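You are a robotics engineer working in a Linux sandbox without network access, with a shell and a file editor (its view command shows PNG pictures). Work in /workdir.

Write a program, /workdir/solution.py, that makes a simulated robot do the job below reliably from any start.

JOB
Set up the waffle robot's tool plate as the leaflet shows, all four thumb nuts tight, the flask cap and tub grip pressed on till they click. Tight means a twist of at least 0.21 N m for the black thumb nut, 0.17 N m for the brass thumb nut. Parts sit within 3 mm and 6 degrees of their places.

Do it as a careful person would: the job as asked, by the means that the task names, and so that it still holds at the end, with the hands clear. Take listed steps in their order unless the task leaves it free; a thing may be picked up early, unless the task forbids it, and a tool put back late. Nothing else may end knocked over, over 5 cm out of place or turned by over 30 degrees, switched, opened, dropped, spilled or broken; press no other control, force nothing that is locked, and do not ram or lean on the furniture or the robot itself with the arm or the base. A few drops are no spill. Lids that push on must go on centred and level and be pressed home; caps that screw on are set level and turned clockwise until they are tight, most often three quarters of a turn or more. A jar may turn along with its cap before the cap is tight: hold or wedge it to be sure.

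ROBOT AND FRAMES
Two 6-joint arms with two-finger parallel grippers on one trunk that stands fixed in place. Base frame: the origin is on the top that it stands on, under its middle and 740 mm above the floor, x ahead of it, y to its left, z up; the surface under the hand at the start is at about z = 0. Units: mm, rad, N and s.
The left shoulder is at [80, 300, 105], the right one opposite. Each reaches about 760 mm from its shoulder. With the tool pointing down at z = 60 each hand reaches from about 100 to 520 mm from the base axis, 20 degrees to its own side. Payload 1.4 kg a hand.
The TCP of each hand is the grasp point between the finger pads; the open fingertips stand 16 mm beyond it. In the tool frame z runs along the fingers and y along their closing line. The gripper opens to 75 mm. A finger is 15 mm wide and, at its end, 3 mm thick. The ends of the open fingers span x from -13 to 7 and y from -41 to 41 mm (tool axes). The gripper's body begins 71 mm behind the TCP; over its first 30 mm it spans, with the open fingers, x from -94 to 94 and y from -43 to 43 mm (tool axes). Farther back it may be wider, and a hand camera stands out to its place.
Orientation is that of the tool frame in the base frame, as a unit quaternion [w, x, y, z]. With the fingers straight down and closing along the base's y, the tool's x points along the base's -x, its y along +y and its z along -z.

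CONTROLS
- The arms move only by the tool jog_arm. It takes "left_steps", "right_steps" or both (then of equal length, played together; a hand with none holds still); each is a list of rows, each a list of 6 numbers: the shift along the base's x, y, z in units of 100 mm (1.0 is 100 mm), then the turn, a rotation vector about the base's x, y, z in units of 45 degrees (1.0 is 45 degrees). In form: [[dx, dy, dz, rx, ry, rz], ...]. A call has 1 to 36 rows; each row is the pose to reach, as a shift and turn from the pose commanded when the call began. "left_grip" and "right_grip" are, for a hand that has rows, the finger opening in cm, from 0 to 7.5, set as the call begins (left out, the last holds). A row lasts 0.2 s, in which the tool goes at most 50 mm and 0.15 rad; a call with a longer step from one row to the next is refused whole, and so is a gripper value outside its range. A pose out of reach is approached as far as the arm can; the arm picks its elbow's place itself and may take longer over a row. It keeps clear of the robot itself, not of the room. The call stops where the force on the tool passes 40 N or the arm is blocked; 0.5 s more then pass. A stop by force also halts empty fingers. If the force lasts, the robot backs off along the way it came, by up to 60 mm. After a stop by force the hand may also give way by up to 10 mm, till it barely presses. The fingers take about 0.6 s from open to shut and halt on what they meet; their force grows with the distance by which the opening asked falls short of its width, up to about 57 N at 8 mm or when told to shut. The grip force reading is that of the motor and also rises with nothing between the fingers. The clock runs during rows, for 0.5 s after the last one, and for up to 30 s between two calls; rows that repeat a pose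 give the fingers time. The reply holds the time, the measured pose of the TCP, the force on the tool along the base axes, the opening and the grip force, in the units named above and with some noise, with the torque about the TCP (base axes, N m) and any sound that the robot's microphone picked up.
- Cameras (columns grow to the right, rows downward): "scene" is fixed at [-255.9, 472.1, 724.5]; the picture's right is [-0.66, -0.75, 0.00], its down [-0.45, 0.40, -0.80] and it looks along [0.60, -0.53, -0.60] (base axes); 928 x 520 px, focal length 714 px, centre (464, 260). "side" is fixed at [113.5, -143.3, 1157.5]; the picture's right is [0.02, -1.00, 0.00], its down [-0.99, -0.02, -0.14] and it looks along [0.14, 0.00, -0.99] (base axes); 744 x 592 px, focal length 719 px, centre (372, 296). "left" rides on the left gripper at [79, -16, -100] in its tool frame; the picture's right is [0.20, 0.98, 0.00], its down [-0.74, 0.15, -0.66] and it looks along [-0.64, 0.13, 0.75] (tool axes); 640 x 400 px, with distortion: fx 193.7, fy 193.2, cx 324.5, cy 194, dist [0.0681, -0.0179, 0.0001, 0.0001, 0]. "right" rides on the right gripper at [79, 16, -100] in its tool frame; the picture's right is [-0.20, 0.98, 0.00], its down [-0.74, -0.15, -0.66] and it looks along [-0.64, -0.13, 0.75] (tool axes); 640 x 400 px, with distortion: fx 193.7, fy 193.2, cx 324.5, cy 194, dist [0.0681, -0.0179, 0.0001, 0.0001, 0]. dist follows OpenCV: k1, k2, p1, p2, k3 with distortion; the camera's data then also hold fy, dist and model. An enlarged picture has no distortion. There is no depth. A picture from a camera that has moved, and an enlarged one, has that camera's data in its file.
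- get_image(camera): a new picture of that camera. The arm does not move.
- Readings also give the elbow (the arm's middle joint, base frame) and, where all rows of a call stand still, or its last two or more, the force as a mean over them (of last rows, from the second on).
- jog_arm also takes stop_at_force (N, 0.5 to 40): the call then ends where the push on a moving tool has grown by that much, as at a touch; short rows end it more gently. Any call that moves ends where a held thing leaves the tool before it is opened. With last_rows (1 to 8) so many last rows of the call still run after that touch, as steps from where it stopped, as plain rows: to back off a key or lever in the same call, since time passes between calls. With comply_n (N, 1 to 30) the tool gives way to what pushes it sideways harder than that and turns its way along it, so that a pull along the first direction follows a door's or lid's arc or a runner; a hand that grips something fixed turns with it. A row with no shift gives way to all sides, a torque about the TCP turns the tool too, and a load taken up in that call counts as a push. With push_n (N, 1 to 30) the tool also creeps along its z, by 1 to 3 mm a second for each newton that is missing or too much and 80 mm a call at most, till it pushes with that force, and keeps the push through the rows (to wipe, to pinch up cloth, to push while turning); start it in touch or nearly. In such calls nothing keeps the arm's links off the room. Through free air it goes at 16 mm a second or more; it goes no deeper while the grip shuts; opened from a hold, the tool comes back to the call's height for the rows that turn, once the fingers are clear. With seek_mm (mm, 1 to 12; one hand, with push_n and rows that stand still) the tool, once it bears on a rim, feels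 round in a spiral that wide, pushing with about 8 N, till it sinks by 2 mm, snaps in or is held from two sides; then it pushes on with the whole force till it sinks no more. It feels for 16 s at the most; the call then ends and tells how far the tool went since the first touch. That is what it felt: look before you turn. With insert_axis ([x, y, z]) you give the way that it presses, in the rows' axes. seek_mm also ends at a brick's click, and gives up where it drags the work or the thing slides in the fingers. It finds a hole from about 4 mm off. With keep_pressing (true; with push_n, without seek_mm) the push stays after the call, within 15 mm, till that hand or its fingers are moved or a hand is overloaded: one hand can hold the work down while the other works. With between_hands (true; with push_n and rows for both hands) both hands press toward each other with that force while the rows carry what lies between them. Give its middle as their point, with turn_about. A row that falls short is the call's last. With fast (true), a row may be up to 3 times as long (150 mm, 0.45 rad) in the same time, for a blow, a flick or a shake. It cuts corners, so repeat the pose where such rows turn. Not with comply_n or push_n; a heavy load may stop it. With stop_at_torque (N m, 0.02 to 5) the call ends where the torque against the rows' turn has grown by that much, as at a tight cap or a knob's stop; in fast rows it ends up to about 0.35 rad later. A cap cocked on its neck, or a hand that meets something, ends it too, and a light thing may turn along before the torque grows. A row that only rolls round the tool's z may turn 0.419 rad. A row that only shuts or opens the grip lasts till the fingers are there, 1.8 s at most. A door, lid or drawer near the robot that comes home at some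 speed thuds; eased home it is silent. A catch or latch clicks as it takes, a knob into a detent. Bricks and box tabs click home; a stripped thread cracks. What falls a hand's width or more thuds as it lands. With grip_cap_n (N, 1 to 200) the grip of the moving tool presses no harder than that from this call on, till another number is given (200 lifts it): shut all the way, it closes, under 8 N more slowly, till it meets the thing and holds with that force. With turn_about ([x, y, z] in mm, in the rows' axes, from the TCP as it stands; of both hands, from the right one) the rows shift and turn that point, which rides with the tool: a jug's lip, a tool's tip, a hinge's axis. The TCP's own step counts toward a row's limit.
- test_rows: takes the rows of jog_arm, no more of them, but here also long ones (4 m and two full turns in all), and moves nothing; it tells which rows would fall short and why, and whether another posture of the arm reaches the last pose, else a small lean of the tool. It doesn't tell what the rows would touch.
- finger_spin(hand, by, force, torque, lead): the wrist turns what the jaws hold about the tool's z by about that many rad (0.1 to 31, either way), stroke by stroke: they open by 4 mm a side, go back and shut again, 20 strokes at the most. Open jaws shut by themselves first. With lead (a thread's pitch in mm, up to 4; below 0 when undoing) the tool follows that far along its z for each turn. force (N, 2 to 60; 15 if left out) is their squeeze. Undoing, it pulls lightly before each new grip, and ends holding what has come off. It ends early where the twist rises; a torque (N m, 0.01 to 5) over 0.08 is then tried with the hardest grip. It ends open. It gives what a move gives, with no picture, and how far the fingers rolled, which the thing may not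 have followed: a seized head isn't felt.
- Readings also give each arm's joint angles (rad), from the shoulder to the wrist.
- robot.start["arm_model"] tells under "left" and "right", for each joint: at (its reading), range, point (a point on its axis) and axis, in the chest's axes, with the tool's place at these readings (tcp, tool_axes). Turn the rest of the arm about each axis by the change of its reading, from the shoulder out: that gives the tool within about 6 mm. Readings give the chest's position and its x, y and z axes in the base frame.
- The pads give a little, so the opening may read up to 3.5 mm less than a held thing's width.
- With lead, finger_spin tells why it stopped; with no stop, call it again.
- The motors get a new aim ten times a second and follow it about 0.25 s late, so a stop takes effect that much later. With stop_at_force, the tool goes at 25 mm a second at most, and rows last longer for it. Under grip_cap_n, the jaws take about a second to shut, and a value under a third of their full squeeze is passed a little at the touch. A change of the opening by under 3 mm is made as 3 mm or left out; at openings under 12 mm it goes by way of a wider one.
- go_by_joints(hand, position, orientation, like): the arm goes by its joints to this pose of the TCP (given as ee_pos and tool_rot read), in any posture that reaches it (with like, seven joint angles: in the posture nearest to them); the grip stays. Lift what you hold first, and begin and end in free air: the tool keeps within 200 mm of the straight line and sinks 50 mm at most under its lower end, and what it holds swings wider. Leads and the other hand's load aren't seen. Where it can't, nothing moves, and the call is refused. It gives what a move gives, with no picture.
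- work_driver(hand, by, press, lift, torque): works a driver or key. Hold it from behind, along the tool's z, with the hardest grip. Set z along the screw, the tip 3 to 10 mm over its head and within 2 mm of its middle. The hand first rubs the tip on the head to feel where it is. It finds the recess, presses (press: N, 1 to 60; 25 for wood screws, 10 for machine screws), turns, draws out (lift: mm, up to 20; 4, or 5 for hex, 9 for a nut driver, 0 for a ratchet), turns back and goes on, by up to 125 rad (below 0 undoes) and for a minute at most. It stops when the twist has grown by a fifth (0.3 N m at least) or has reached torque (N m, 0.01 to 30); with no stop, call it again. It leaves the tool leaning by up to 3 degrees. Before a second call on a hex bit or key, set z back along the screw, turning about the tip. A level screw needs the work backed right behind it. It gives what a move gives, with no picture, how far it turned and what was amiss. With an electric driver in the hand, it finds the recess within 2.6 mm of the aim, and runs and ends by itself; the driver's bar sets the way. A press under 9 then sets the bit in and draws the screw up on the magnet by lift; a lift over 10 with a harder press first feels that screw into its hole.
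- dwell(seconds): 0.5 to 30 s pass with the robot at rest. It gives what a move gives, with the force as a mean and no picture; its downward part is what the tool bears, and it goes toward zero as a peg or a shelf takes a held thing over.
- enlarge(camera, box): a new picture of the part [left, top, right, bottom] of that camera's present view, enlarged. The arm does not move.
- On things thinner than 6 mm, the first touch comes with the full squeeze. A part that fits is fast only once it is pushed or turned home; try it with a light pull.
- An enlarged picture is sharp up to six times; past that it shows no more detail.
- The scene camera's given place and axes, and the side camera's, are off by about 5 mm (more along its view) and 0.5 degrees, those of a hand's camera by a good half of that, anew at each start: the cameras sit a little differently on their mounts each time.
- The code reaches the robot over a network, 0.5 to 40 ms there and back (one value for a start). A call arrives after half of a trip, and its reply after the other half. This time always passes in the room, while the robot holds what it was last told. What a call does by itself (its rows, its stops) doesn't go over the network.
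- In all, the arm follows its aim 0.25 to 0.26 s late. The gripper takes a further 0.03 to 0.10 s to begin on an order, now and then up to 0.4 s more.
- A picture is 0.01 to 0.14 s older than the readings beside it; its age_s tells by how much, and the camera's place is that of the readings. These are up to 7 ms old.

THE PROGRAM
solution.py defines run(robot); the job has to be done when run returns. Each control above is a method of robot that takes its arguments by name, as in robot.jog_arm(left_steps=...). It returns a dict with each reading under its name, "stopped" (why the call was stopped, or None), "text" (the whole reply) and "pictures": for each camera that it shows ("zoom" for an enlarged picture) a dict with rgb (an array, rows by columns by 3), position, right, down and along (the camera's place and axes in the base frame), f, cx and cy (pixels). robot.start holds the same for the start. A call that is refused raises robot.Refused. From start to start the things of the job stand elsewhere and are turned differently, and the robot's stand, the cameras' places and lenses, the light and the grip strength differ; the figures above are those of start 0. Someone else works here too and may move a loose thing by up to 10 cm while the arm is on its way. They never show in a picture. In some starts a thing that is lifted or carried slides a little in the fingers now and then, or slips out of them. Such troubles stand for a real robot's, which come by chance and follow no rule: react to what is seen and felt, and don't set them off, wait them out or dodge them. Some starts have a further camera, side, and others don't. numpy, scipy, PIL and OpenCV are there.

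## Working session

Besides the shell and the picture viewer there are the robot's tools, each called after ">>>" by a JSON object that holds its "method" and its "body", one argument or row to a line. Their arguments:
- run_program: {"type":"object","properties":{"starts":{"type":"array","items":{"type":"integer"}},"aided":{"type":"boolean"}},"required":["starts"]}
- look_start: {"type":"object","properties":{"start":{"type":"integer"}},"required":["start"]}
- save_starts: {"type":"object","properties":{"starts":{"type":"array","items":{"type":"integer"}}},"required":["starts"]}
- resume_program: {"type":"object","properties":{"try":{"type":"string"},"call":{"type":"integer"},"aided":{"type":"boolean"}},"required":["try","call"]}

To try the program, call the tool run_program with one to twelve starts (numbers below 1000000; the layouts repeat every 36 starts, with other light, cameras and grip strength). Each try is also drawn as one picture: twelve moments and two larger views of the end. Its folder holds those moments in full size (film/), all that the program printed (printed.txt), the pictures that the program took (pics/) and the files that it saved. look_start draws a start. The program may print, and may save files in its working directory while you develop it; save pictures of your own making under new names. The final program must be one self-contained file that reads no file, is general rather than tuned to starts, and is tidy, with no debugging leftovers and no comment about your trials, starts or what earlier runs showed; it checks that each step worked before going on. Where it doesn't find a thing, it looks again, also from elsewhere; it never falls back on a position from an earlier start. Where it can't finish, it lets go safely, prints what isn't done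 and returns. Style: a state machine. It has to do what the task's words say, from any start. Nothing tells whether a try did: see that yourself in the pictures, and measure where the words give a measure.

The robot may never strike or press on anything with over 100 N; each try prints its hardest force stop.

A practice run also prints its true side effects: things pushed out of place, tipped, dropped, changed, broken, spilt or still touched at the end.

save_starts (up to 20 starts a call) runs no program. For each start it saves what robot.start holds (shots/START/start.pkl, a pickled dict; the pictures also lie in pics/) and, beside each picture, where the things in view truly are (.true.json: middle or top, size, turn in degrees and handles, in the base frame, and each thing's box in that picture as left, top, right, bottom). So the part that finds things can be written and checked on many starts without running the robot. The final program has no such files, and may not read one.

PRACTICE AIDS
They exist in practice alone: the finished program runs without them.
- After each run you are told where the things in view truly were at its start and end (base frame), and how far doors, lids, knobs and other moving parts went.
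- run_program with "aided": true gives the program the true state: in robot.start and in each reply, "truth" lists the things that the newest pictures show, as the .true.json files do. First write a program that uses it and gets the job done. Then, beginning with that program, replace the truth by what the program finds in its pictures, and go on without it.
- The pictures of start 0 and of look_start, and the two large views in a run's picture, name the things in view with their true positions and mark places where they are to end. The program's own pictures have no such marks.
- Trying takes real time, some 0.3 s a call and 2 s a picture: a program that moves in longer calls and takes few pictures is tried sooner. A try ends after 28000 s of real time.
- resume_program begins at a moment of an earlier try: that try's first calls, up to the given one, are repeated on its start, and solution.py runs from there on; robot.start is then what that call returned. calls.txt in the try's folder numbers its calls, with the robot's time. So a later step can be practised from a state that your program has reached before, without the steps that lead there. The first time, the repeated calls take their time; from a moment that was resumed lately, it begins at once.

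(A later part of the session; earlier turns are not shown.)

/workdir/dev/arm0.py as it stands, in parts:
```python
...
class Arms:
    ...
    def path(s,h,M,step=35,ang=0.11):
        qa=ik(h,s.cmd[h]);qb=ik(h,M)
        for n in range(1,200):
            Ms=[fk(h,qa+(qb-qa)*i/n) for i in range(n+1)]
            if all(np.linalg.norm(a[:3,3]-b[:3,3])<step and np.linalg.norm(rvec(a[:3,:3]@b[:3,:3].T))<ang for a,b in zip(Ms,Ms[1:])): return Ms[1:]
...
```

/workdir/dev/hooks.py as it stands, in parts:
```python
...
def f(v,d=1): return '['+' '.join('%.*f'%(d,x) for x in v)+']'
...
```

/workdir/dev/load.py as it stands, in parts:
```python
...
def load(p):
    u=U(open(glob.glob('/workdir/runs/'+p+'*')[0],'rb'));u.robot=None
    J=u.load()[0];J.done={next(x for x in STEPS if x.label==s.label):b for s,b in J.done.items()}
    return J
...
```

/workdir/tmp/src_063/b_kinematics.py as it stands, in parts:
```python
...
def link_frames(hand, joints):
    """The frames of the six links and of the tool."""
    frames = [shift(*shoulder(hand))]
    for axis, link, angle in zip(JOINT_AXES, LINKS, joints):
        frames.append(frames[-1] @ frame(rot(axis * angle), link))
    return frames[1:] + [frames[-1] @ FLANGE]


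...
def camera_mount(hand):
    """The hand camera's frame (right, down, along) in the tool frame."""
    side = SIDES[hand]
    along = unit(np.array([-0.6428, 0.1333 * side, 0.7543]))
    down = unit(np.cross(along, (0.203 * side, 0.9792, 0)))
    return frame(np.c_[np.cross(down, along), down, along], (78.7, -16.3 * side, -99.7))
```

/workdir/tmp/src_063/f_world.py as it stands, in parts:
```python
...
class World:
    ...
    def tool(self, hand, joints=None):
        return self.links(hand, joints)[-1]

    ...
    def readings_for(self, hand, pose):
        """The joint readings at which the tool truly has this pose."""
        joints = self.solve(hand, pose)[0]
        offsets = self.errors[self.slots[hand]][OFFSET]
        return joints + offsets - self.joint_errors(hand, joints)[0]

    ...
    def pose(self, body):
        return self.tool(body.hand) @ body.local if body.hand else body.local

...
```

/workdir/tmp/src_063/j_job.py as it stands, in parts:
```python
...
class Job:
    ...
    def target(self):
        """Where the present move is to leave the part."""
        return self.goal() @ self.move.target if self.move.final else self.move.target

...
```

```bash
cd /workdir && cat src/h_planner.py
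```

```text
from g_hunt import *

# ----------------------------------------------------------------------------------- planner


@dataclass
class Move:
    """One pick and the placing that follows it."""
    hand: str
    grasp: np.ndarray  # the tool's pose in the part's frame
    centre: np.ndarray
    width: float
    twin: np.ndarray  # the symmetry by which the part is taken
    skew: np.ndarray  # by how much the fingers meet it askew
    opening: float  # with which they come down on it
    target: np.ndarray  # where the part is set down; for a final move, the symmetry at its goal
    final: bool


SQUARE = np.zeros(2)
SKEWS = np.array([(0, 10), (10, 0), (0, 20), (20, 0), (30, 0), (40, 0)]) * DEG


def skewed(tools, centres, skew):
    """Tool poses turned about the centres by a skew: round the upright, and so that one finger dips."""
    if not skew.any() or not len(tools):
        return tools
    turns = Rotation.from_rotvec(skew[0] * Z + skew[1] * unit(np.cross(tools[..., :3, 1], Z))).as_matrix()
    turned = tools.copy()
    turned[..., :3, :] = turns @ tools[..., :3, :]
    turned[..., :3, 3] += centres[..., :3] - (turns @ centres[..., :3, None])[..., 0]
    return turned


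def approach_opening(width, room=14):
    return np.minimum(width + room, OPEN)


def release_opening(width):
    return width + 5


class Grasps:
    """All the ways to hold one kind of part."""

    def __init__(self, kind):
        self.kind, rows = kind, []
        for pinch, side, angle, less in itertools.product(kind.pinches, (1, -1), range(0, 360, 10),
                                                          (0, 2, 4)):
            closing = pinch.axis * side
            along = rot(closing * angle * DEG) @ (Y if closing[2] else -Z)
            origin = pinch.centre + along * (pinch.depth - less - FINGER_PROFILE[0, 0])
            if side > 0 or kind.folds == 1 or closing[2]:
                rows.append((frame(np.c_[np.cross(closing, along), closing, along], origin),
                             (*pinch.centre, 1), pinch.width, pinch.cost + 0.3 * less))
        self.tools, self.centres, self.widths, self.costs = map(np.array, zip(*rows))
        self._clear = {}

    def clear_of_part(self, pose):
        """Which grasps come from above and past the part itself, as it lies at a pose."""
        key = self.kind.stance_index(pose)
        if key not in self._clear:
            level = shift(z=100) @ self.kind.stances[key]
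            tools, terrain = level @ self.tools, Terrain([(self.kind.shape, level)], room=False)
            clear = (tools[:, 2, 2] < -np.cos(62 * DEG)) & (abs(tools[:, 2, 1]) < 0.5)
            for openings in (approach_opening(self.widths), self.widths + 10):
                clear[clear] = terrain.admits(tools[clear], openings[clear])
            self._clear[key] = clear
        return self._clear[key]

    def rate(self, world, terrain, poses, rise, openings, spare=1.5 * DEG, skew=SQUARE):
        """What it costs each hand to use each grasp at each pose: [pose, hand, grasp]."""
        costs = np.full((len(poses), 2, len(self.tools)), np.inf)
        at, grasp = np.nonzero([self.clear_of_part(pose) for pose in poses])
        centres = (poses[at] @ self.centres[grasp, :, None])[..., 0]
        tools = skewed(poses[at] @ self.tools[grasp], centres, skew)
        tilt = np.arccos(np.clip(-tools[:, 2, 2], -1, 1))
        own = self.costs[grasp] + 2.5 * tilt ** 2 + 0.3 * tilt
        spares = np.array([np.minimum(*(world.solve(hand, shift(z=height) @ tools)[1]
                                        for height in (0, rise))) for hand in SIDES])
        palms = tools[:, :2] @ (-44, 0, -70, 1)
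        inner = np.array([norm(palms - shoulder(hand)[:2]) for hand in SIDES])
        usable = (spares > spare) & (tilt < 65 * DEG)
        for hand, pose in world.shunned:
            alike = (tools[:, :3, :3] * pose[:3, :3]).sum((1, 2)) > 1 + 2 * np.cos(15 * DEG)
            usable[list(SIDES).index(hand)] &= ~alike | (norm(tools[:, :3, 3] - pose[:3, 3]) > 12)
        tried = usable.any(0)
        tried[tried] = terrain.admits(tools[tried], openings[grasp[tried]])
        for i in range(2):
            good = usable[i] & tried
            strain = 2 * np.exp(-spares[i, good] / (4 * DEG)) + 4 * ramp(inner[i, good], 190, 130)
            costs[at[good], i, grasp[good]] = own[good] + strain
        return costs


def stopovers(world, kind, rests, terrain, count=120):
    """Free places on the table or the plate where a part can be set down and taken anew."""
    random = np.random.default_rng(0)
    points = outline_points(kind.shape)
    for rest in rests:
        wanted = count if kind.folds or abs(rest[2, 2]) < 0.9 else count // 8
        draws = random.uniform((130, -480, -np.pi), (480, 480, np.pi), (12 * wanted, 3))
        draws[::2, 1] /= 3
        draws = draws[abs(draws[:, 1] - world.named('plate')[0].local[1, 3]) < 520]
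        middle = apply(rest, kind.shape.middle)
        poses = np.array([shift(x, y) @ turn(Z, yaw) @ shift(*-middle[:2]) @ rest for x, y, yaw in draws])
        floor = terrain.under(terrain.bare, poses, points)[1].min(1)
        ceiling = terrain.under(terrain.broad, poses, points)[1].max(1)
        poses[:, 2, 3] += floor
        yield from poses[(ceiling - floor < 1) & ((floor < 1) | (abs(floor - PLATE_TOP) < 1))][:wanted]


def toppling(kind, pose):
    """A pose a little nearer to upside down, from which a part falls onto its side by itself."""
    leant = about(apply(pose, kind.shape.middle), np.r_[0, 0, 0, 12 * DEG * np.cross(Z, pose[:3, 2])]) @ pose
    return shift(z=lowest(kind.shape, pose) - lowest(kind.shape, leant)) @ leant


REGRASP_COST = 5.0


@dataclass
class Picks:
    """The ways to take a body where it lies."""
    costs: np.ndarray  # [twin, hand, grasp]
    skew: np.ndarray
    openings: np.ndarray


def rate_picks(world, body, grasps, terrain):
    """The ways to take a body squarely, or else with little room, or else askew."""
    twins = body.local @ body.kind.symmetries
    for room in (14, 6):
        openings = approach_opening(grasps.widths, room)
        costs = grasps.rate(world, terrain, twins, 10, openings)
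        if np.isfinite(costs).any():
            return Picks(costs, SQUARE, openings)
    around, askew = terrain.including(body), []
    for skew in (side * skew for skew in SKEWS for side in (1, -1)):
        openings = approach_opening(grasps.widths, 14 + 50 * abs(skew[0]))
        costs = grasps.rate(world, around, twins, 5, openings, 0.5 * DEG, skew)
        for closing in np.linspace(openings, grasps.widths, 5)[1:-1]:
            if np.isfinite(costs).any():
                costs = np.maximum(costs, grasps.rate(world, terrain, twins, 5, closing, 0.5 * DEG, skew))
        askew.append(Picks(costs, skew, openings))
    return min(askew, key=lambda picks: picks.costs.min() + 8 * norm(picks.skew))


def rate_stays(world, grasps, terrain, stops):
    """Each stopover in all its symmetries, and what it costs to leave a part or take it there."""
    turned = (np.reshape(stops, (-1, 1, 4, 4)) @ grasps.kind.symmetries).reshape(-1, 4, 4)
    return turned, grasps.rate(world, terrain, turned, 15, approach_opening(grasps.widths), 4 * DEG)


def cheapest_move(grasps, picks, targets, placings, finals=0):
    """The best pick and placing with one grasp, or None. So many of the first targets are final."""
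    totals = picks.costs + placings.min(0, initial=np.inf)
    if not np.isfinite(totals).any():
        return None
    twin, hand, grasp = np.unravel_index(totals.argmin(), totals.shape)
    target = placings[:, hand, grasp].argmin()
    return Move(list(SIDES)[hand], grasps.tools[grasp], grasps.centres[grasp], grasps.widths[grasp],
                grasps.kind.symmetries[twin], picks.skew, picks.openings[grasp], targets[target],
                target < finals)


def plan_move(world, body, grasps, step, goal, but=()):
    """The first move of the cheapest way to bring a body to its goal, or None."""
    kind, terrain = body.kind, terrain_of(world, but=[body, *but])
    twins, picks = kind.symmetries, rate_picks(world, body, grasps, terrain)
    ends = grasps.rate(world, terrain, goal @ twins, step.travel + 8, release_opening(grasps.widths),
                       3 * DEG)
    tilt = np.arccos(np.clip(-grasps.tools[:, 2, 2], -1, 1))
    ends += 6 * tilt ** 2 + step.clicks * (24 * tilt ** 2 + 15 * (tilt > 25 * DEG))
    targets, placings = twins, ends
    ideal = picks.costs.min() + ends.min()
    clutter = Terrain([(other.kind.shape, other.local) for other in world.loose_parts()
                       if other.local is not None and other not in (body, *but)], room=False)
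    if not np.isfinite(ideal) or clutter.gap(clutter.bare, goal, outline_points(kind.shape)) < -2:
        return None
    if picks.skew.any() or (picks.costs.min(0) + ends.min(0)).min() > ideal + REGRASP_COST:
        way = kind.rest_index(body.local)
        rests = [rest for i, rest in enumerate(kind.rests) if i == way or rest[2, 2] > (0.9, -0.5)[way > 0]]
        stops = np.array(list(stopovers(world, kind, rests, terrain)))
        turned, takes = rate_stays(world, grasps, terrain, stops)
        stays = takes
        if body.local[2, 2] < -0.8:
            turned, stays = rate_stays(world, grasps, terrain, [toppling(kind, stop) for stop in stops])
        targets = np.r_[targets, turned]
        for _ in range(3):
            onward = (takes + placings.min(0)).reshape(len(stops), -1).min(1) + REGRASP_COST
            onward += 0.05 * stops[:, 2, 3]
            placings = np.r_[ends, stays + np.repeat(onward, len(twins))[:, None, None]]
        if picks.skew.any():
            placings[:len(twins)] = np.inf
    return cheapest_move(grasps, picks, targets, placings, len(twins))


def plan_aside(world, body, grasps):
    """A move that sets a body down on the table, well away from where it lies and from the rest."""
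    kind, terrain = body.kind, terrain_of(world, but=[body])
    stops = np.array(list(stopovers(world, kind, [kind.rests[kind.rest_index(body.local)]], terrain)))
    middles = stops @ (*kind.shape.middle, 1)
    others = np.array([apply(other.local, other.kind.shape.middle) for other in world.found()])
    crowding = ramp(norm((middles[:, None, :3] - others)[..., :2]).min(1), 130, 50)
    free = (world.floor(middles[:, :3]) == 0) & (norm(middles[:, :2] - body.local[:2, 3]) > 130)
    turned, stays = rate_stays(world, grasps, terrain, stops[free])
    stays += 6 * np.repeat(crowding[free], len(kind.symmetries))[:, None, None]
    return cheapest_move(grasps, rate_picks(world, body, grasps, terrain), turned, stays)


def in_the_way(world, body, grasps, step, goal):
    """The loose parts that keep a body from being taken or from being set in its place."""
    ends = np.vstack([apply(pose, outline_points(body.kind.shape)[::10]) for pose in (body.local, goal)])
    corners = {other: apply(other.local, np.vstack(other.kind.shape.solids))
               for other in world.loose_parts() if other.local is not None and other is not body}
    gaps = {other: norm((points[:, None] - ends)[..., :2]).min() for other, points in corners.items()}
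    near = sorted((other for other in gaps if gaps[other] < 120), key=gaps.get)[:4]
    for count in range(1, len(near) + 1):
        if plan_move(world, body, grasps, step, goal, near[:count]):
            return near[:count][::-1]
    return []


FORK = 10.0  # the opening with which a part is pushed
FORKS = grid(range(-30, 31, 10), range(-40, 41, 10), (0, 180)) * DEG  # the tool's lean, cant and roll


def forks_behind(body, terrain, bearing):
    """Tool poses from which the fingers, a little open, push a part along a bearing."""
    kind, tips, ahead = body.kind, fingers_at(FORK), rot(Z * bearing) @ X
    middle = apply(body.local, Z * np.mean(kind.core[2:]))
    tools = np.array([shift(*middle) @ turn(Z, bearing) @ turn(Y, lean) @ turn(X, cant) @ turn(Z, roll)
                      @ FINGERS_DOWN @ shift(z=-8) for lean, cant, roll in FORKS])
    tools[:, 2, 3] += lowest(kind.shape, body.local) + 3 - terrain.under(terrain.bare, tools, tips)[0].min(1)
    for _ in range(int(kind.shape.radius + 10)):
        tools[terrain.gap(terrain.narrow, shift(*3 * ahead) @ tools, tips) < 1.2, :3, 3] -= 2 * ahead
    return tools


def plan_shoves(world, body, grasps):
    """Ways to push a part to where it can be gripped, the best first: hand, tool's poses and shift."""
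    kind, openings, shoves = body.kind, np.full(len(FORKS), FORK), []
    everything, others = terrain_of(world), terrain_of(world, but=[body])

    def free_at(tools, terrain):
        spares = [world.solve(hand, np.array([tools, shift(z=15) @ tools]))[1].min(0) for hand in SIDES]
        return terrain.admits(tools, openings) & (np.array(spares) > 2 * DEG)

    for bearing in np.arange(0, 360, 15) * DEG:
        tools, ahead = forks_behind(body, everything, bearing), rot(Z * bearing) @ X
        behind = np.logical_and.accumulate([free_at(shift(*-back * ahead) @ tools, everything)
                                            for back in range(0, 181, 15)])[::3]
        for length in range(10, 101, 10):
            there = shift(*(length - 6) * ahead) @ body.local
            behind &= free_at(shift(*length * ahead) @ tools, others)
            if not behind.any() or abs(others.gap(others.bare, there, outline_points(kind.shape))) > 2:
                break
            if length in (40, 70, 100):
                cost = length / 40 + grasps.rate(world, others, there @ kind.symmetries, 15,
                                                 approach_opening(grasps.widths)).min()
                for back, hand, fork in np.argwhere(behind & np.isfinite(cost)):
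                    poses = [shift(*s * ahead) @ tools[fork] for s in np.linspace(-45 * back, length, 12)]
                    shoves.append((cost - back / 10 + 4 * norm(FORKS[fork, :2]) ** 2,
                                   list(SIDES)[hand], np.array(poses), length * ahead))
    return [shove[1:] for shove in sorted(shoves, key=lambda shove: shove[0])]


def plan_stroke(world, body, seat):
    """The hand, and the tool's poses on a nut, for the longest clockwise stroke on it."""
    pinch = body.kind.pinches[0]
    grasp = shift(z=pinch.centre[2] - pinch.depth + FINGER_PROFILE[0, 0] + 0.5) @ FINGERS_DOWN
    grasps = np.array([turn(Z, -angle * DEG) @ grasp for angle in range(0, 720, 5)])
    tools = shift(*seat) @ grasps
    free = terrain_of(world, but=[body]).admits(tools, np.full(len(tools), pinch.width + 12))
    strokes = []
    for hand in SIDES:
        good = free & (np.minimum(*(world.solve(hand, shift(z=z) @ tools)[1] for z in (0, 25))) > 5 * DEG)
        for fits, run in itertools.groupby(range(len(tools)), good.__getitem__):
            strokes.append((hand, grasps[list(run) if fits else []]))
    return max(strokes, key=lambda stroke: len(stroke[1]))


def raised(world, hand, tools, heights):
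    """Tool poses lifted by each of the heights and leant outward as far as the arm needs it.

    Gives the poses, their joint readings and whether they are in reach, as [pose, height].
    """
    outward = unit((tools[:, :3, 3] - shoulder(hand)) * (1, 1, 0))
    leans = np.cross(outward, Z)[:, None] * (np.arange(0, 70, 2) * DEG)[:, None]
    turns = Rotation.from_rotvec(leans.reshape(-1, 3)).as_matrix().reshape(len(tools), 1, -1, 3, 3)
    poses = np.tile(tools[:, None, None], (1, len(heights), turns.shape[2], 1, 1))
    poses[..., :3, :3] = turns @ poses[..., :3, :3]
    poses[..., 2, 3] += np.array(heights)[:, None]
    joints, spare = world.solve(hand, poses)
    good = spare >= np.clip(world.solve(hand, tools)[1], 0, 1.5 * DEG)[:, None, None] - 1e-6
    first = (*np.indices(good.shape[:2]), np.where(good.any(2), good.argmax(2), spare.argmax(2)))
    return poses[first], joints[first], good.any(2)


def plan_lookouts(world, point, used):
    """Hands and their joint readings by how well they show a point, away from the eyes already used."""
    arms, wrists = ((-25, 12), (-10, 5), (5, -5), (20, -20), (35, -42)), ((0, 0), (20, -90), (-20, 90))
    postures = [(hand, posture(hand, (yaw, *arm, pitch, *wrist))) for hand, yaw, arm, pitch, wrist
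                in itertools.product(SIDES, range(-80, 91, 10), arms, (-6, -25), wrists)]
    tools = np.array([tool_pose(hand, joints) for hand, joints in postures])
    cameras = tools @ np.array([camera_mount(hand) for hand, _ in postures])
    eyes = cameras[:, :3, 3]
    seen = np.einsum('nab,na->nb', cameras[:, :3, :3], point - eyes)
    costs = 250 * norm(unit(seen) - unit(np.array([0, -0.2, 1]))) + abs(norm(seen) - 260)
    costs += 250 * sum(ramp(norm(eyes - eye), 170, 40) for eye in used)
    heights = np.maximum(terrain_of(world).broad, 100)
    costs[Terrain.gap(heights, tools, np.r_[BODY_POINTS, fingers_at(OPEN)]) < 30] = np.inf
    return [postures[i] for i in np.argsort(costs) if np.isfinite(costs[i])]


def swung(body):
    """Points, in the tool's frame, that a held part may take up if it swings between the fingers."""
    points = apply(body.local, outline_points(body.kind.shape))
    angles = np.linspace(-body.sway, body.sway, 2 * round(body.sway / (30 * DEG)) + 1)
    return np.vstack([apply(about(PADS, np.r_[0, 0, 0, angle * Y]), points) for angle in angles])


def plan_way(world, hand, goal, opening, floor=0.0):
    """Joint readings that take the hand and its load over everything to the goal readings."""
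    start = world.joints[hand]
    line = np.linspace(start, goal, int(max(abs(goal - start) * (30, 30, 25, 20, 20, 11))) + 2)
    tools = np.array([world.tool(hand, joints) for joints in line])
    loads = [swung(body) for body in world.found() if body.hand == hand]
    points = np.vstack([BODY_POINTS, fingers_at(opening)[::3], *loads])
    poses, joints, in_reach = raised(world, hand, tools, np.arange(0, 330, 10))
    joints += (line - world.solve(hand, tools)[0])[:, None]
    terrain = terrain_of(world)
    floor = max(floor, PLATE_TOP, min(tallest(world.missing()), 140))
    blocked = terrain.gap(np.maximum(terrain.broad, floor), poses, points) < 14
    levels = np.arange(blocked.shape[1])
    needs = np.minimum((blocked * (levels + 1)).max(1), (in_reach * levels).max(1))
    index = np.arange(len(line))
    chosen = (needs - np.maximum(abs(index[:, None] - index) - 1, 0)).max(1)
    chosen = np.minimum(chosen, (in_reach * levels).max(1))
    return np.r_[joints[0, :chosen[0]], joints[index, chosen], joints[-1, :chosen[-1]][::-1]]
```

```bash
cd /workdir && cat dev/load.py; grep -n "would meet" runs/063_start189/log.txt | cut -c1-420 | head; grep -l "would meet" runs/06*/log.txt runs/05*/log.txt | wc -l; grep -h "jog_ar.*would meet" runs/06*/log.txt runs/05*/log.txt | cut -c1-260 | head -20; ls runs/063_start189/*.pkl | sed -n 10,20p; cat src/b_kinematics.py
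```

```text
import sys,glob
sys.path[:0]=['/workdir/src','/workdir/dev']
from hooks import *
def load(p):
    u=U(open(glob.glob('/workdir/runs/'+p+'*')[0],'rb'));u.robot=None
    J=u.load()[0];J.done={next(x for x in STEPS if x.label==s.label):b for s,b in J.done.items()}
    return J
def show(J,names=None):
    P=inv(J.world.named('plate')[0].local)
    for b in J.world.found():
        if (b.fitted or b.hand) and not names or names and b.kind.name in names:
            T=P@J.world.pose(b);print('  %-7s'%b.kind.name,f(T[:3,3]),f(rotvec(T)/DEG))
from data import draw
def pics(run):
    out=[]
    for j in sorted(glob.glob('/workdir/runs/%s/pics/*_zoom.json'%run)):
        d=json.load(open(j));d['file']=j[:-4]+'png';out.append(d)
    return out
def last_view(J,run,hand=None):
    hand=hand or J.hand;p=(read_pose(J.rig.reply,hand)@camera_mount(hand))[:3,3]
    d=min(pics(run),key=lambda d:norm(np.array(d['position'])-p))
    d['rgb']=np.array(Image.open(d['file']).convert('RGB'))
    return J.rig._view(hand,d),d['file']
def overlay(v,items,sc=2,gamma=0.7,rad=10):
    im=(255*(v.rgb/255.)**gamma).astype(np.uint8)
    im=cv2.resize(im,None,fx=sc,fy=sc,interpolation=cv2.INTER_CUBIC)
    for P,c in items:
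        u,z=v.project(P)
        for p in u[(z>10)&v.within(u)]: cv2.circle(im,tuple(int(round(x*16)) for x in (p+.5)*sc-.5),rad,c,-1,cv2.LINE_AA,4)
    return im
def onplane(v,T,px,axis,value):
    "back-project pixel to the plane local[axis]=value"
    e=apply(inv(T),v.eye);d=T[:3,:3].T@v.pose[:3,:3]@np.r_[(np.array(px)-v.centre)/v.focal,1]
    return e+d*(value-e[axis])/d[axis]
671:[412|1058s]     jog_ar r 22 [75.0 29.1 -138.8]  -> [239.3 123.8 43.8] F [0 0 1] M [0.02 -0.05 -0.02] gap 10.8 54.1  right hand out of reach, approached as far as the arm can: row 22 (row 22: the arm would meet the other arm; short by 7.0 mm and 0.0 rad) t648
672:[413|1060s]     jog_ar r 22 [-76.3 -28.7 129.2]  -> [239.3 123.7 43.7] F [-0 0 1] M [-0.04 -0.03 -0.02] gap 10.8 54.0  right hand out of reach, approached as far as the arm can: row 1 (row 1: the arm would meet the other arm; short by 5.0 mm and 0.0 rad) t648
14
[412|1058s]     jog_ar r 22 [75.0 29.1 -138.8]  -> [239.3 123.8 43.8] F [0 0 1] M [0.02 -0.05 -0.02] gap 10.8 54.1  right hand out of reach, approached as far as the arm can: row 22 (row 22: the arm would meet the other arm; short by 7.0 mm and 0.0 rad) t648
[413|1060s]     jog_ar r 22 [-76.3 -28.7 129.2]  -> [239.3 123.7 43.7] F [-0 0 1] M [-0.04 -0.03 -0.02] gap 10.8 54.0  right hand out of reach, approached as far as the arm can: row 1 (row 1: the arm would meet the other arm; short by 5.0 mm and 0.0 rad) t648
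[507|1556s]     jog_ar r 2 [-0.1 1.4 -18.4]  -> [68.7 157.4 71.6] F [1 5 1] M [-0.06 0.04 -0.03] gap 49.6 0.0  right hand out of reach, approached as far as the arm can: row 1 (row 1: the arm would meet the robot's body; short by 9.0 mm and 0.017 rad) t1045
[526|1585s]     jog_ar r 2 [0.6 0.4 -7.6]  -> [75.7 155.9 52.8] F [0 -1 1] M [-0.04 0.02 0.01] gap 49.6 0.1  right hand out of reach, approached as far as the arm can: row 2 (row 2: the arm would meet the robot's body; short by 4.0 mm and 0.0 rad) t1067
[197|555s]     jog_ar l 1 [-0.2 1.0 -4.4]  -> [146.8 230.6 22.5] F [0 2 -0] M [0.05 -0.01 -0.01] gap 41.8 0.1  left hand out of reach, approached as far as the arm can: row 1 (row 1: the arm would meet the robot's body; short by 4.0 mm and 0.0 rad) t256
[469|104s]     jog_ar l 6 [-2.4 0.3 -70.1]  -> [115.8 196.5 64.7] F [1 -0 1] M [-0.04 0.00 -0.01] gap 25.7 0.1  left hand out of reach, approached as far as the arm can: row 6 (row 6: the arm would meet the robot's body; short by 9.0 mm and 0.0 rad) t652
[531|175s]     jog_ar l 2 [-2.4 -0.3 -20.6]  -> [116.4 193.9 49.4] F [0 1 0] M [0.04 0.04 -0.04] gap 25.7 0.1  left hand out of reach, approached as far as the arm can: row 2 (row 2: the arm would meet the robot's body; short by 12.0 mm and 0.0 rad) t696
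[819|573s]     jog_ar l 2 [-0.0 0.8 8.7]  -> [83.8 192.4 30.0] F [0 0 -2] M [0.00 -0.08 0.00] gap 35.9 54.6  left hand out of reach, approached as far as the arm can: row 1 (row 1: the arm would meet the robot's body; short by 4.0 mm and 0.0 rad) t1094
[821|575s]     jog_ar l 4 [0.8 1.0 31.6]  -> [83.9 192.4 30.0] F [0 -0 -2] M [0.01 -0.04 -0.01] gap 35.9 53.9  left hand out of reach, approached as far as the arm can: row 1 (row 1: the arm would meet the robot's body; short by 9.0 mm and 0.0 rad) t1095
[822|575s]     jog_ar l 9 [0.2 0.6 12.4]  -> [83.9 192.3 30.1] F [-1 -1 -2] M [-0.02 -0.01 -0.01] gap 35.9 53.4  left hand out of reach, approached as far as the arm can: row 1 (row 1: the arm would meet the robot's body; short by 10.0 mm and 0.0 rad) t1096
[824|577s]     jog_ar l 4 [0.6 1.2 30.9]  -> [83.9 192.3 30.1] F [0 -0 -1] M [0.02 -0.04 -0.01] gap 35.9 54.2  left hand out of reach, approached as far as the arm can: row 1 (row 1: the arm would meet the robot's body; short by 8.0 mm and 0.0 rad) t1098
[825|577s]     jog_ar l 9 [0.2 0.7 12.3]  -> [83.9 192.3 30.1] F [0 -1 -1] M [0.02 -0.06 0.02] gap 35.9 53.9  left hand out of reach, approached as far as the arm can: row 1 (row 1: the arm would meet the robot's body; short by 9.0 mm and 0.0 rad) t1099
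[827|579s]     jog_ar l 4 [0.7 1.1 30.7]  -> [83.9 192.2 30.1] F [-1 -0 -1] M [-0.03 -0.04 0.02] gap 35.9 54.1  left hand out of reach, approached as far as the arm can: row 1 (row 1: the arm would meet the robot's body; short by 8.0 mm and 0.0 rad) t1100
[828|580s]     jog_ar l 9 [0.2 0.8 12.3]  -> [83.9 192.2 30.1] F [1 -1 -0] M [0.00 -0.04 -0.04] gap 35.9 54.1  left hand out of reach, approached as far as the arm can: row 1 (row 1: the arm would meet the robot's body; short by 9.0 mm and 0.0 rad) t1101
[830|581s]     jog_ar l 4 [0.7 1.2 30.7]  -> [83.9 192.2 30.1] F [0 -1 -1] M [0.01 -0.05 -0.02] gap 35.9 53.8  left hand out of reach, approached as far as the arm can: row 1 (row 1: the arm would meet the robot's body; short by 8.0 mm and 0.0 rad) t1102
[831|582s]     jog_ar l 9 [0.2 0.8 12.3]  -> [83.9 192.2 30.1] F [1 -1 -2] M [0.01 -0.05 0.00] gap 35.9 54.3  left hand out of reach, approached as far as the arm can: row 1 (row 1: the arm would meet the robot's body; short by 9.0 mm and 0.0 rad) t1103
[833|583s]     jog_ar l 4 [0.7 1.1 30.8]  -> [83.9 192.1 30.2] F [-0 -1 -1] M [0.03 -0.05 0.00] gap 35.9 54.2  left hand out of reach, approached as far as the arm can: row 1 (row 1: the arm would meet the robot's body; short by 8.0 mm and 0.0 rad) t1105
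[834|584s]     jog_ar l 9 [0.2 0.9 12.2]  -> [83.9 192.1 30.2] F [0 -0 -2] M [0.01 -0.06 0.05] gap 35.9 54.0  left hand out of reach, approached as far as the arm can: row 1 (row 1: the arm would meet the robot's body; short by 10.0 mm and 0.0 rad) t1105
[836|586s]     jog_ar l 4 [0.7 1.2 30.7]  -> [83.9 192.1 30.2] F [0 -1 -1] M [0.00 -0.01 -0.01] gap 35.9 54.1  left hand out of reach, approached as far as the arm can: row 1 (row 1: the arm would meet the robot's body; short by 9.0 mm and 0.0 rad) t1107
[837|586s]     jog_ar l 9 [0.2 0.9 12.2]  -> [83.9 192.1 30.2] F [0 -1 -1] M [0.00 -0.06 0.04] gap 35.9 54.3  left hand out of reach, approached as far as the arm can: row 1 (row 1: the arm would meet the robot's body; short by 9.0 mm and 0.0 rad) t1108
runs/063_start189/s0302_choose.pkl
runs/063_start189/s0326_choose.pkl
runs/063_start189/s0369_choose.pkl
runs/063_start189/s0395_choose.pkl
runs/063_start189/s0413_back_off.pkl
runs/063_start189/s0414_put_back.pkl
runs/063_start189/s0429_search.pkl
runs/063_start189/s0470_choose.pkl
runs/063_start189/s0499_choose.pkl
runs/063_start189/s0517_choose.pkl
runs/063_start189/s0517_search.pkl
from a_geometry import *

# -------------------------------------------------------------------------------- kinematics
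# The joints are counted as yaw, shoulder, elbow, pitch, swing and roll. With all at zero the
# upper arm stands upright, the forearm points ahead and the fingers point down.

SIDES = {'left': 1, 'right': -1}
FINGERS_DOWN = np.diag([-1.0, 1.0, -1.0, 1.0])
JOINT_AXES = np.array([Z, Y, Y, Y, X, Z])
UPPER_ARM, FOREARM, WRIST, TCP = 264.0, (245.0, 0.0, 60.0), 74.0, (-44.0, 0.0, -166.3)
LINKS = np.array([(0, 0, 0), (20, 0, 0), (0, 0, UPPER_ARM), FOREARM, (0, 0, -WRIST), (0, 0, 0)])
JOINT_LOW = np.array([-2.58, -1.536, -1.536, -3.107, -1.536, -2.059])
JOINT_HIGH = np.array([2.58, 2.059, 1.483, -0.035, 1.536, 2.059])
FLANGE = shift(*TCP) @ FINGERS_DOWN


def shoulder(hand):
    return np.array([60.0, 300.0 * SIDES[hand], 105.0])


def posture(hand, degrees):
    """Joint readings from those of the right arm, in degrees."""
    return np.array(degrees) * DEG * (1 if hand == 'right' else np.array([-1, 1, 1, 1, -1, -1]))


def link_frames(hand, joints):
    """The frames of the six links and of the tool."""
    frames = [shift(*shoulder(hand))]
    for axis, link, angle in zip(JOINT_AXES, LINKS, joints):
        frames.append(frames[-1] @ frame(rot(axis * angle), link))
    return frames[1:] + [frames[-1] @ FLANGE]


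def tool_pose(hand, joints):
    return link_frames(hand, joints)[-1]


def solve_joints(hand, poses, offsets=0.0):
    """The joint readings for one or many tool poses, and how far they keep from their limits."""
    links = poses @ inv(FLANGE)
    x, y, z = np.moveaxis(links[..., :3, 3] - shoulder(hand), -1, 0)
    yaw = np.arctan2(y, x)
    cos, sin = np.cos(yaw)[..., None], np.sin(yaw)[..., None]
    ahead = cos * links[..., 0, :3] + sin * links[..., 1, :3]
    aside = cos * links[..., 1, :3] - sin * links[..., 0, :3]
    swing = np.arcsin(np.clip(-aside[..., 2], -1, 1))
    roll = np.arctan2(aside[..., 0], aside[..., 1])
    pitch = np.arctan2(ahead[..., 2], links[..., 2, 2])
    out = np.hypot(x, y) - LINKS[1, 0] + WRIST * np.sin(pitch)
    up = z + WRIST * np.cos(pitch)
    forearm = norm(FOREARM)
    cosine = (out ** 2 + up ** 2 - UPPER_ARM ** 2 - forearm ** 2) / (2 * UPPER_ARM * forearm)
    bend = np.arccos(np.clip(cosine, -1, 1))
    lean = np.arctan2(out, up) - np.arctan2(forearm * np.sin(bend),
                                            UPPER_ARM + forearm * np.cos(bend))
    elbow = bend - np.arctan2(FOREARM[0], FOREARM[2])
    joints = np.stack([yaw, lean, elbow, pitch - lean - elbow, swing, roll], -1) - offsets
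    spare = np.minimum(joints - JOINT_LOW, JOINT_HIGH - joints).min(-1)
    return joints, np.minimum(spare, (bend - 20 * DEG) / 3)


def gravity_torques(frames):
    """Roughly what the arm's own weight asks of each joint (N m)."""
    masses = ((1.2, (0, 0, 132)), (1.0, (120, 0, 50)), (0.4, (0, 0, 0)), (0.4, (0, 0, 0)),
              (0.7, (-10, 0, -70)))
    torques, weight, moment = np.zeros(6), 0.0, np.zeros(3)
    for joint in range(5, 0, -1):
        mass, centre = masses[joint - 1]
        weight += mass
        moment += mass * apply(frames[joint], centre)
        arm = moment - weight * frames[joint][:3, 3]
        axis = frames[joint][:3, :3] @ JOINT_AXES[joint]
        torques[joint] = 9.81e-3 * (axis[1] * arm[0] - axis[0] * arm[1])
    return torques


def read_pose(reply, hand):
    rotation = Rotation.from_quat(np.roll(reply[hand + '_tool_rot'], -1)).as_matrix()
    return frame(rotation, reply[hand + '_ee_pos'])


def camera_mount(hand):
    """The hand camera's frame (right, down, along) in the tool frame."""
    side = SIDES[hand]
    along = unit(np.array([-0.6428, 0.1333 * side, 0.7543]))
    down = unit(np.cross(along, (0.203 * side, 0.9792, 0)))
    return frame(np.c_[np.cross(down, along), down, along], (78.7, -16.3 * side, -99.7))
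```

```bash
cd /workdir && cat > tmp/q.py <<'EOF'
import sys; sys.path[:0]=['/workdir/src','/workdir/dev']
from load import *
J=load('063_start189/s0413_back_off')
w=J.world
T=w.tool('right');print(np.round(T,2))
for h in SIDES:
    print(h,f(w.joints[h]/DEG,0),[f(F[:3,3],0) for F in link_frames(h,w.joints[h])])
P=J.target()@J.move.grasp;print(np.round(P,2))
j=w.readings_for('right',P);print(f(j/DEG,0),[f(F[:3,3],0) for F in link_frames('right',j)])
for X_ in (T,P): print('palm',f(X_[:3]@(-44,0,-70,1),0),'cam',f((X_@camera_mount('right'))[:3,3],0))
print(np.round(w.pose(J.body),2));print(np.round(J.target(),2))
EOF
python3 tmp/q.py; cat dev/selfcol.py | head -40; sed -n 1,108p src/f_world2.py
```

```text
[[  0.69  -0.38   0.62 239.33]
 [ -0.27  -0.93  -0.26 115.88]
 [  0.67   0.01  -0.74  30.91]
 [  0.     0.     0.     1.  ]]
left [60 -8 -18 -8 1 -0] ['[60 300 105]', '[70 317 105]', '[52 286 367]', '[149 454 528]', '[170 490 467]', '[170 490 467]', '[196 540 304]']
right [85 59 -37 -7 -42 68] ['[60 -300 105]', '[62 -280 105]', '[82 -55 241]', '[104 194 206]', '[102 176 134]', '[102 176 134]', '[239 124 44]']
[[  0.85  -0.21   0.49 248.47]
 [ -0.18  -0.98  -0.1  113.27]
 [  0.5    0.    -0.87  21.45]
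 [  0.     0.     0.     1.  ]]
[81 45 -16 -28 -31 87] ['[60 -300 105]', '[63 -280 105]', '[91 -96 293]', '[127 144 226]', '[127 143 152]', '[127 143 152]', '[249 120 33]']
palm [166 146 53] cam [225 106 158]
palm [177 128 60] cam [263 94 147]
[[ -0.22   0.98   0.   262.3 ]
 [ -0.98  -0.22  -0.02 108.82]
 [ -0.02  -0.01   1.    14.15]
 [  0.     0.     0.     1.  ]]
[[ -0.21   0.98   0.   264.03]
 [ -0.98  -0.21   0.   110.  ]
 [  0.     0.     1.     0.  ]
 [  0.     0.     0.     1.  ]]
import pickle,re
rig=J.rig
rng=np.random.default_rng(1);out=[]
for hand in ('right','left'):
    other='left' if hand=='right' else 'right'
    rig.swing(hand,posture(hand,(0,5,-5,-6,0,0)))
    cmd=rig.servos[hand].command;q0=solve_joints(hand,cmd)[0]
    n=0
    while n<(500 if hand=='right' else 150):
        if rng.random()<0.7:
            a=rng.uniform(-1.5,1.7)*-SIDES[hand];r=rng.uniform(70,270);p=shoulder(hand)*(1,1,0)+(r*np.cos(a),r*np.sin(a),rng.uniform(10,40))
        else:
            p=np.array([rng.uniform(40,260),rng.uniform(-150,200)*-SIDES[hand],rng.uniform(10,40)])
        T=shift(*p)@turn(Z,rng.uniform(-np.pi,np.pi))@turn(Y,rng.choice([0,0,10,-10,20,-20,30,-30,40,50])*DEG)@FINGERS_DOWN
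        hs=np.arange(120,-1,-5)
        Ts=np.array([shift(z=h)@T for h in hs]);qs,sp=solve_joints(hand,Ts)
        ok=sp>1*DEG
        if not ok[-1]: continue
        first=max([i+1 for i in range(len(ok)) if not ok[i]],default=0)
        Ts,qs=Ts[first:],qs[first:]
        pre=[tool_pose(hand,q) for q in np.linspace(q0,qs[0],9)[1:-1]]
        poses=pre+list(Ts)
        rows=[(twist_between(cmd,P)/ROW_UNITS).tolist() for P in poses]
        try: r=R.test_rows(**{hand+'_steps':rows})
        except Exception as e: log('refused',e);continue
        n+=1;out.append((hand,np.array(poses),len(pre),r['text']))
        if n<4: log(r['text'])
pickle.dump(out,open('selfcol.pkl','wb'))
from f_world import *

# ----------------------------------------------------------------------------------- terrain

FINGER_PROFILE = np.array([(15.8, -6, 2.7), (0, -20, 5.5), (-12, -30, 7.6), (-24, -40, 12.5),
                           (-33, -50, 16), (-54, -60, 25)])  # z, back edge, thickness


def finger_points():
    """Points on a finger whose pad is at y = 0."""
    levels = np.r_[np.arange(15.8, -13, -4.0), np.arange(-18, -55, -6.0)]
    back, thick = (np.interp(-levels, -FINGER_PROFILE[:, 0], FINGER_PROFILE[:, i]) for i in (1, 2))
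    points = [(x, y, z) for z, rear, out in zip(levels, back, thick)
              for x, y in ((6, 0), (6, out), (-4, out), ((rear - 4) / 2, out), (rear, out / 2), (rear, 0))]
    return np.array(points + [(1, 0, 15.8), (1, 2.7, 15.8)])


FINGER_POINTS = finger_points()
BODY_POINTS = np.vstack([
    grid(np.linspace(-93, 8, 7), np.linspace(-48, 48, 7), [-62]),
    grid([-93], np.linspace(-42, 42, 7), [-49]), grid([-72], np.linspace(-42, 42, 7), [-44]),
    grid([25, 45, 65], [-20, 0, 20], [-100]), grid([76, 92], np.linspace(-32, 32, 5), [-95]),
    grid([104], np.linspace(-32, 32, 5), [-115]),
    [(-44 + r * np.cos(a), r * np.sin(a), z) for a in np.arange(16) * np.pi / 8
     for r, z in ((45, -100), (95, -140))]])


def fingers_at(opening):
    points = FINGER_POINTS + Y * opening / 2
    return np.r_[points, points * (1, -1, 1)]


def outline_points(shape):
    """Points on a shape that stand for it when its way is checked."""
    return np.vstack([shape.creases[::4, :3], shape.flanks[::2, :3], shape.wires[::2, :3], *shape.solids])


class Terrain:
    """The height of everything on the table, widened by a narrow and by a broad margin."""
    CORNER, SIZE = np.array([-400.0, -1000.0]), (1300, 2000)

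    def __init__(self, things, room=True):
        self.things = things
        heights = np.zeros(self.SIZE, np.float32)
        if room:
            heights[int(770 - self.CORNER[0]):] = 600
            for x, y, radius, height in ((0, 0, 58, 75), (-25, 0, 45, 600), (60, 300, 52, 190),
                                         (60, -300, 52, 190)):
                cv2.circle(heights, self._cells(np.array([x, y]))[::-1].tolist(), radius, height, -1)
            for side in (1, -1):
                (x0, y0), (x1, y1) = self._cells(np.array([(15, 300 * side - 105), (105, 300 * side + 105)]))
                np.maximum(heights[x0:x1, y0:y1], 14, out=heights[x0:x1, y0:y1])
        for shape, pose in things:
            for corners, planes in zip(shape.solids, shape.planes):
                self._add(heights, apply(pose, corners), planes @ inv(pose))
        self.bare = heights
        self.narrow, self.broad = (
            cv2.dilate(heights, cv2.getStructuringElement(cv2.MORPH_ELLIPSE, (size, size)))
            for size in (5, 19))

    def including(self, body):
        return Terrain([*self.things, (body.kind.shape, body.local)])

    @classmethod
    def _cells(cls, points):
        cells = (points[..., :2] + (0.5 - cls.CORNER).astype(np.float32)).astype(np.int32)
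        return np.clip(cells, 0, np.array(cls.SIZE, np.int32) - 1)

    def _add(self, heights, corners, planes):
        cells = self._cells(corners)
        low, high = cells.min(0), cells.max(0) + 1
        inside = np.zeros(high - low, np.uint8)
        cv2.fillConvexPoly(inside, cv2.convexHull(cells[:, ::-1] - low[::-1]), 1)
        x, y = (np.arange(a, b) + offset for a, b, offset in zip(low, high, self.CORNER))
        top = np.full(inside.shape, corners[:, 2].max())
        for a, b, c, d in planes[planes[:, 2] > 0.3]:
            top = np.minimum(top, -(a * x[:, None] + b * y + d) / c)
        patch = heights[low[0]:high[0], low[1]:high[1]]
        np.maximum(patch, top * inside, out=patch, casting='unsafe')

    @classmethod
    def under(cls, heights, poses, points):
        """Points that ride with each of the poses: their own heights and those beneath them."""
        placed = (np.c_[points, np.ones(len(points))].astype(np.float32)
                  @ np.swapaxes(poses[..., :3, :], -1, -2).astype(np.float32))
        cells = cls._cells(placed)
        return placed[..., 2], heights[cells[..., 0], cells[..., 1]]

    @classmethod
    def gap(cls, heights, poses, points):
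        return np.subtract(*cls.under(heights, poses, points)).min(-1)

    def admits(self, tools, openings):
        """Whether the hand can come straight down to these poses."""
        free = self.gap(self.broad, tools, BODY_POINTS) > 4
        for opening in np.unique(openings):
            chosen = free & (openings == opening)
            free[chosen] = self.gap(self.narrow, tools[chosen], fingers_at(opening)) > 1.1
        return free


def tallest(bodies):
    return max((np.vstack(body.kind.shape.solids)[:, 2].max() for body in bodies), default=0.0)


def terrain_of(world, but=()):
    return Terrain([(body.kind.shape, body.local) for body in world.found()
                    if not body.hand and body not in but])
```

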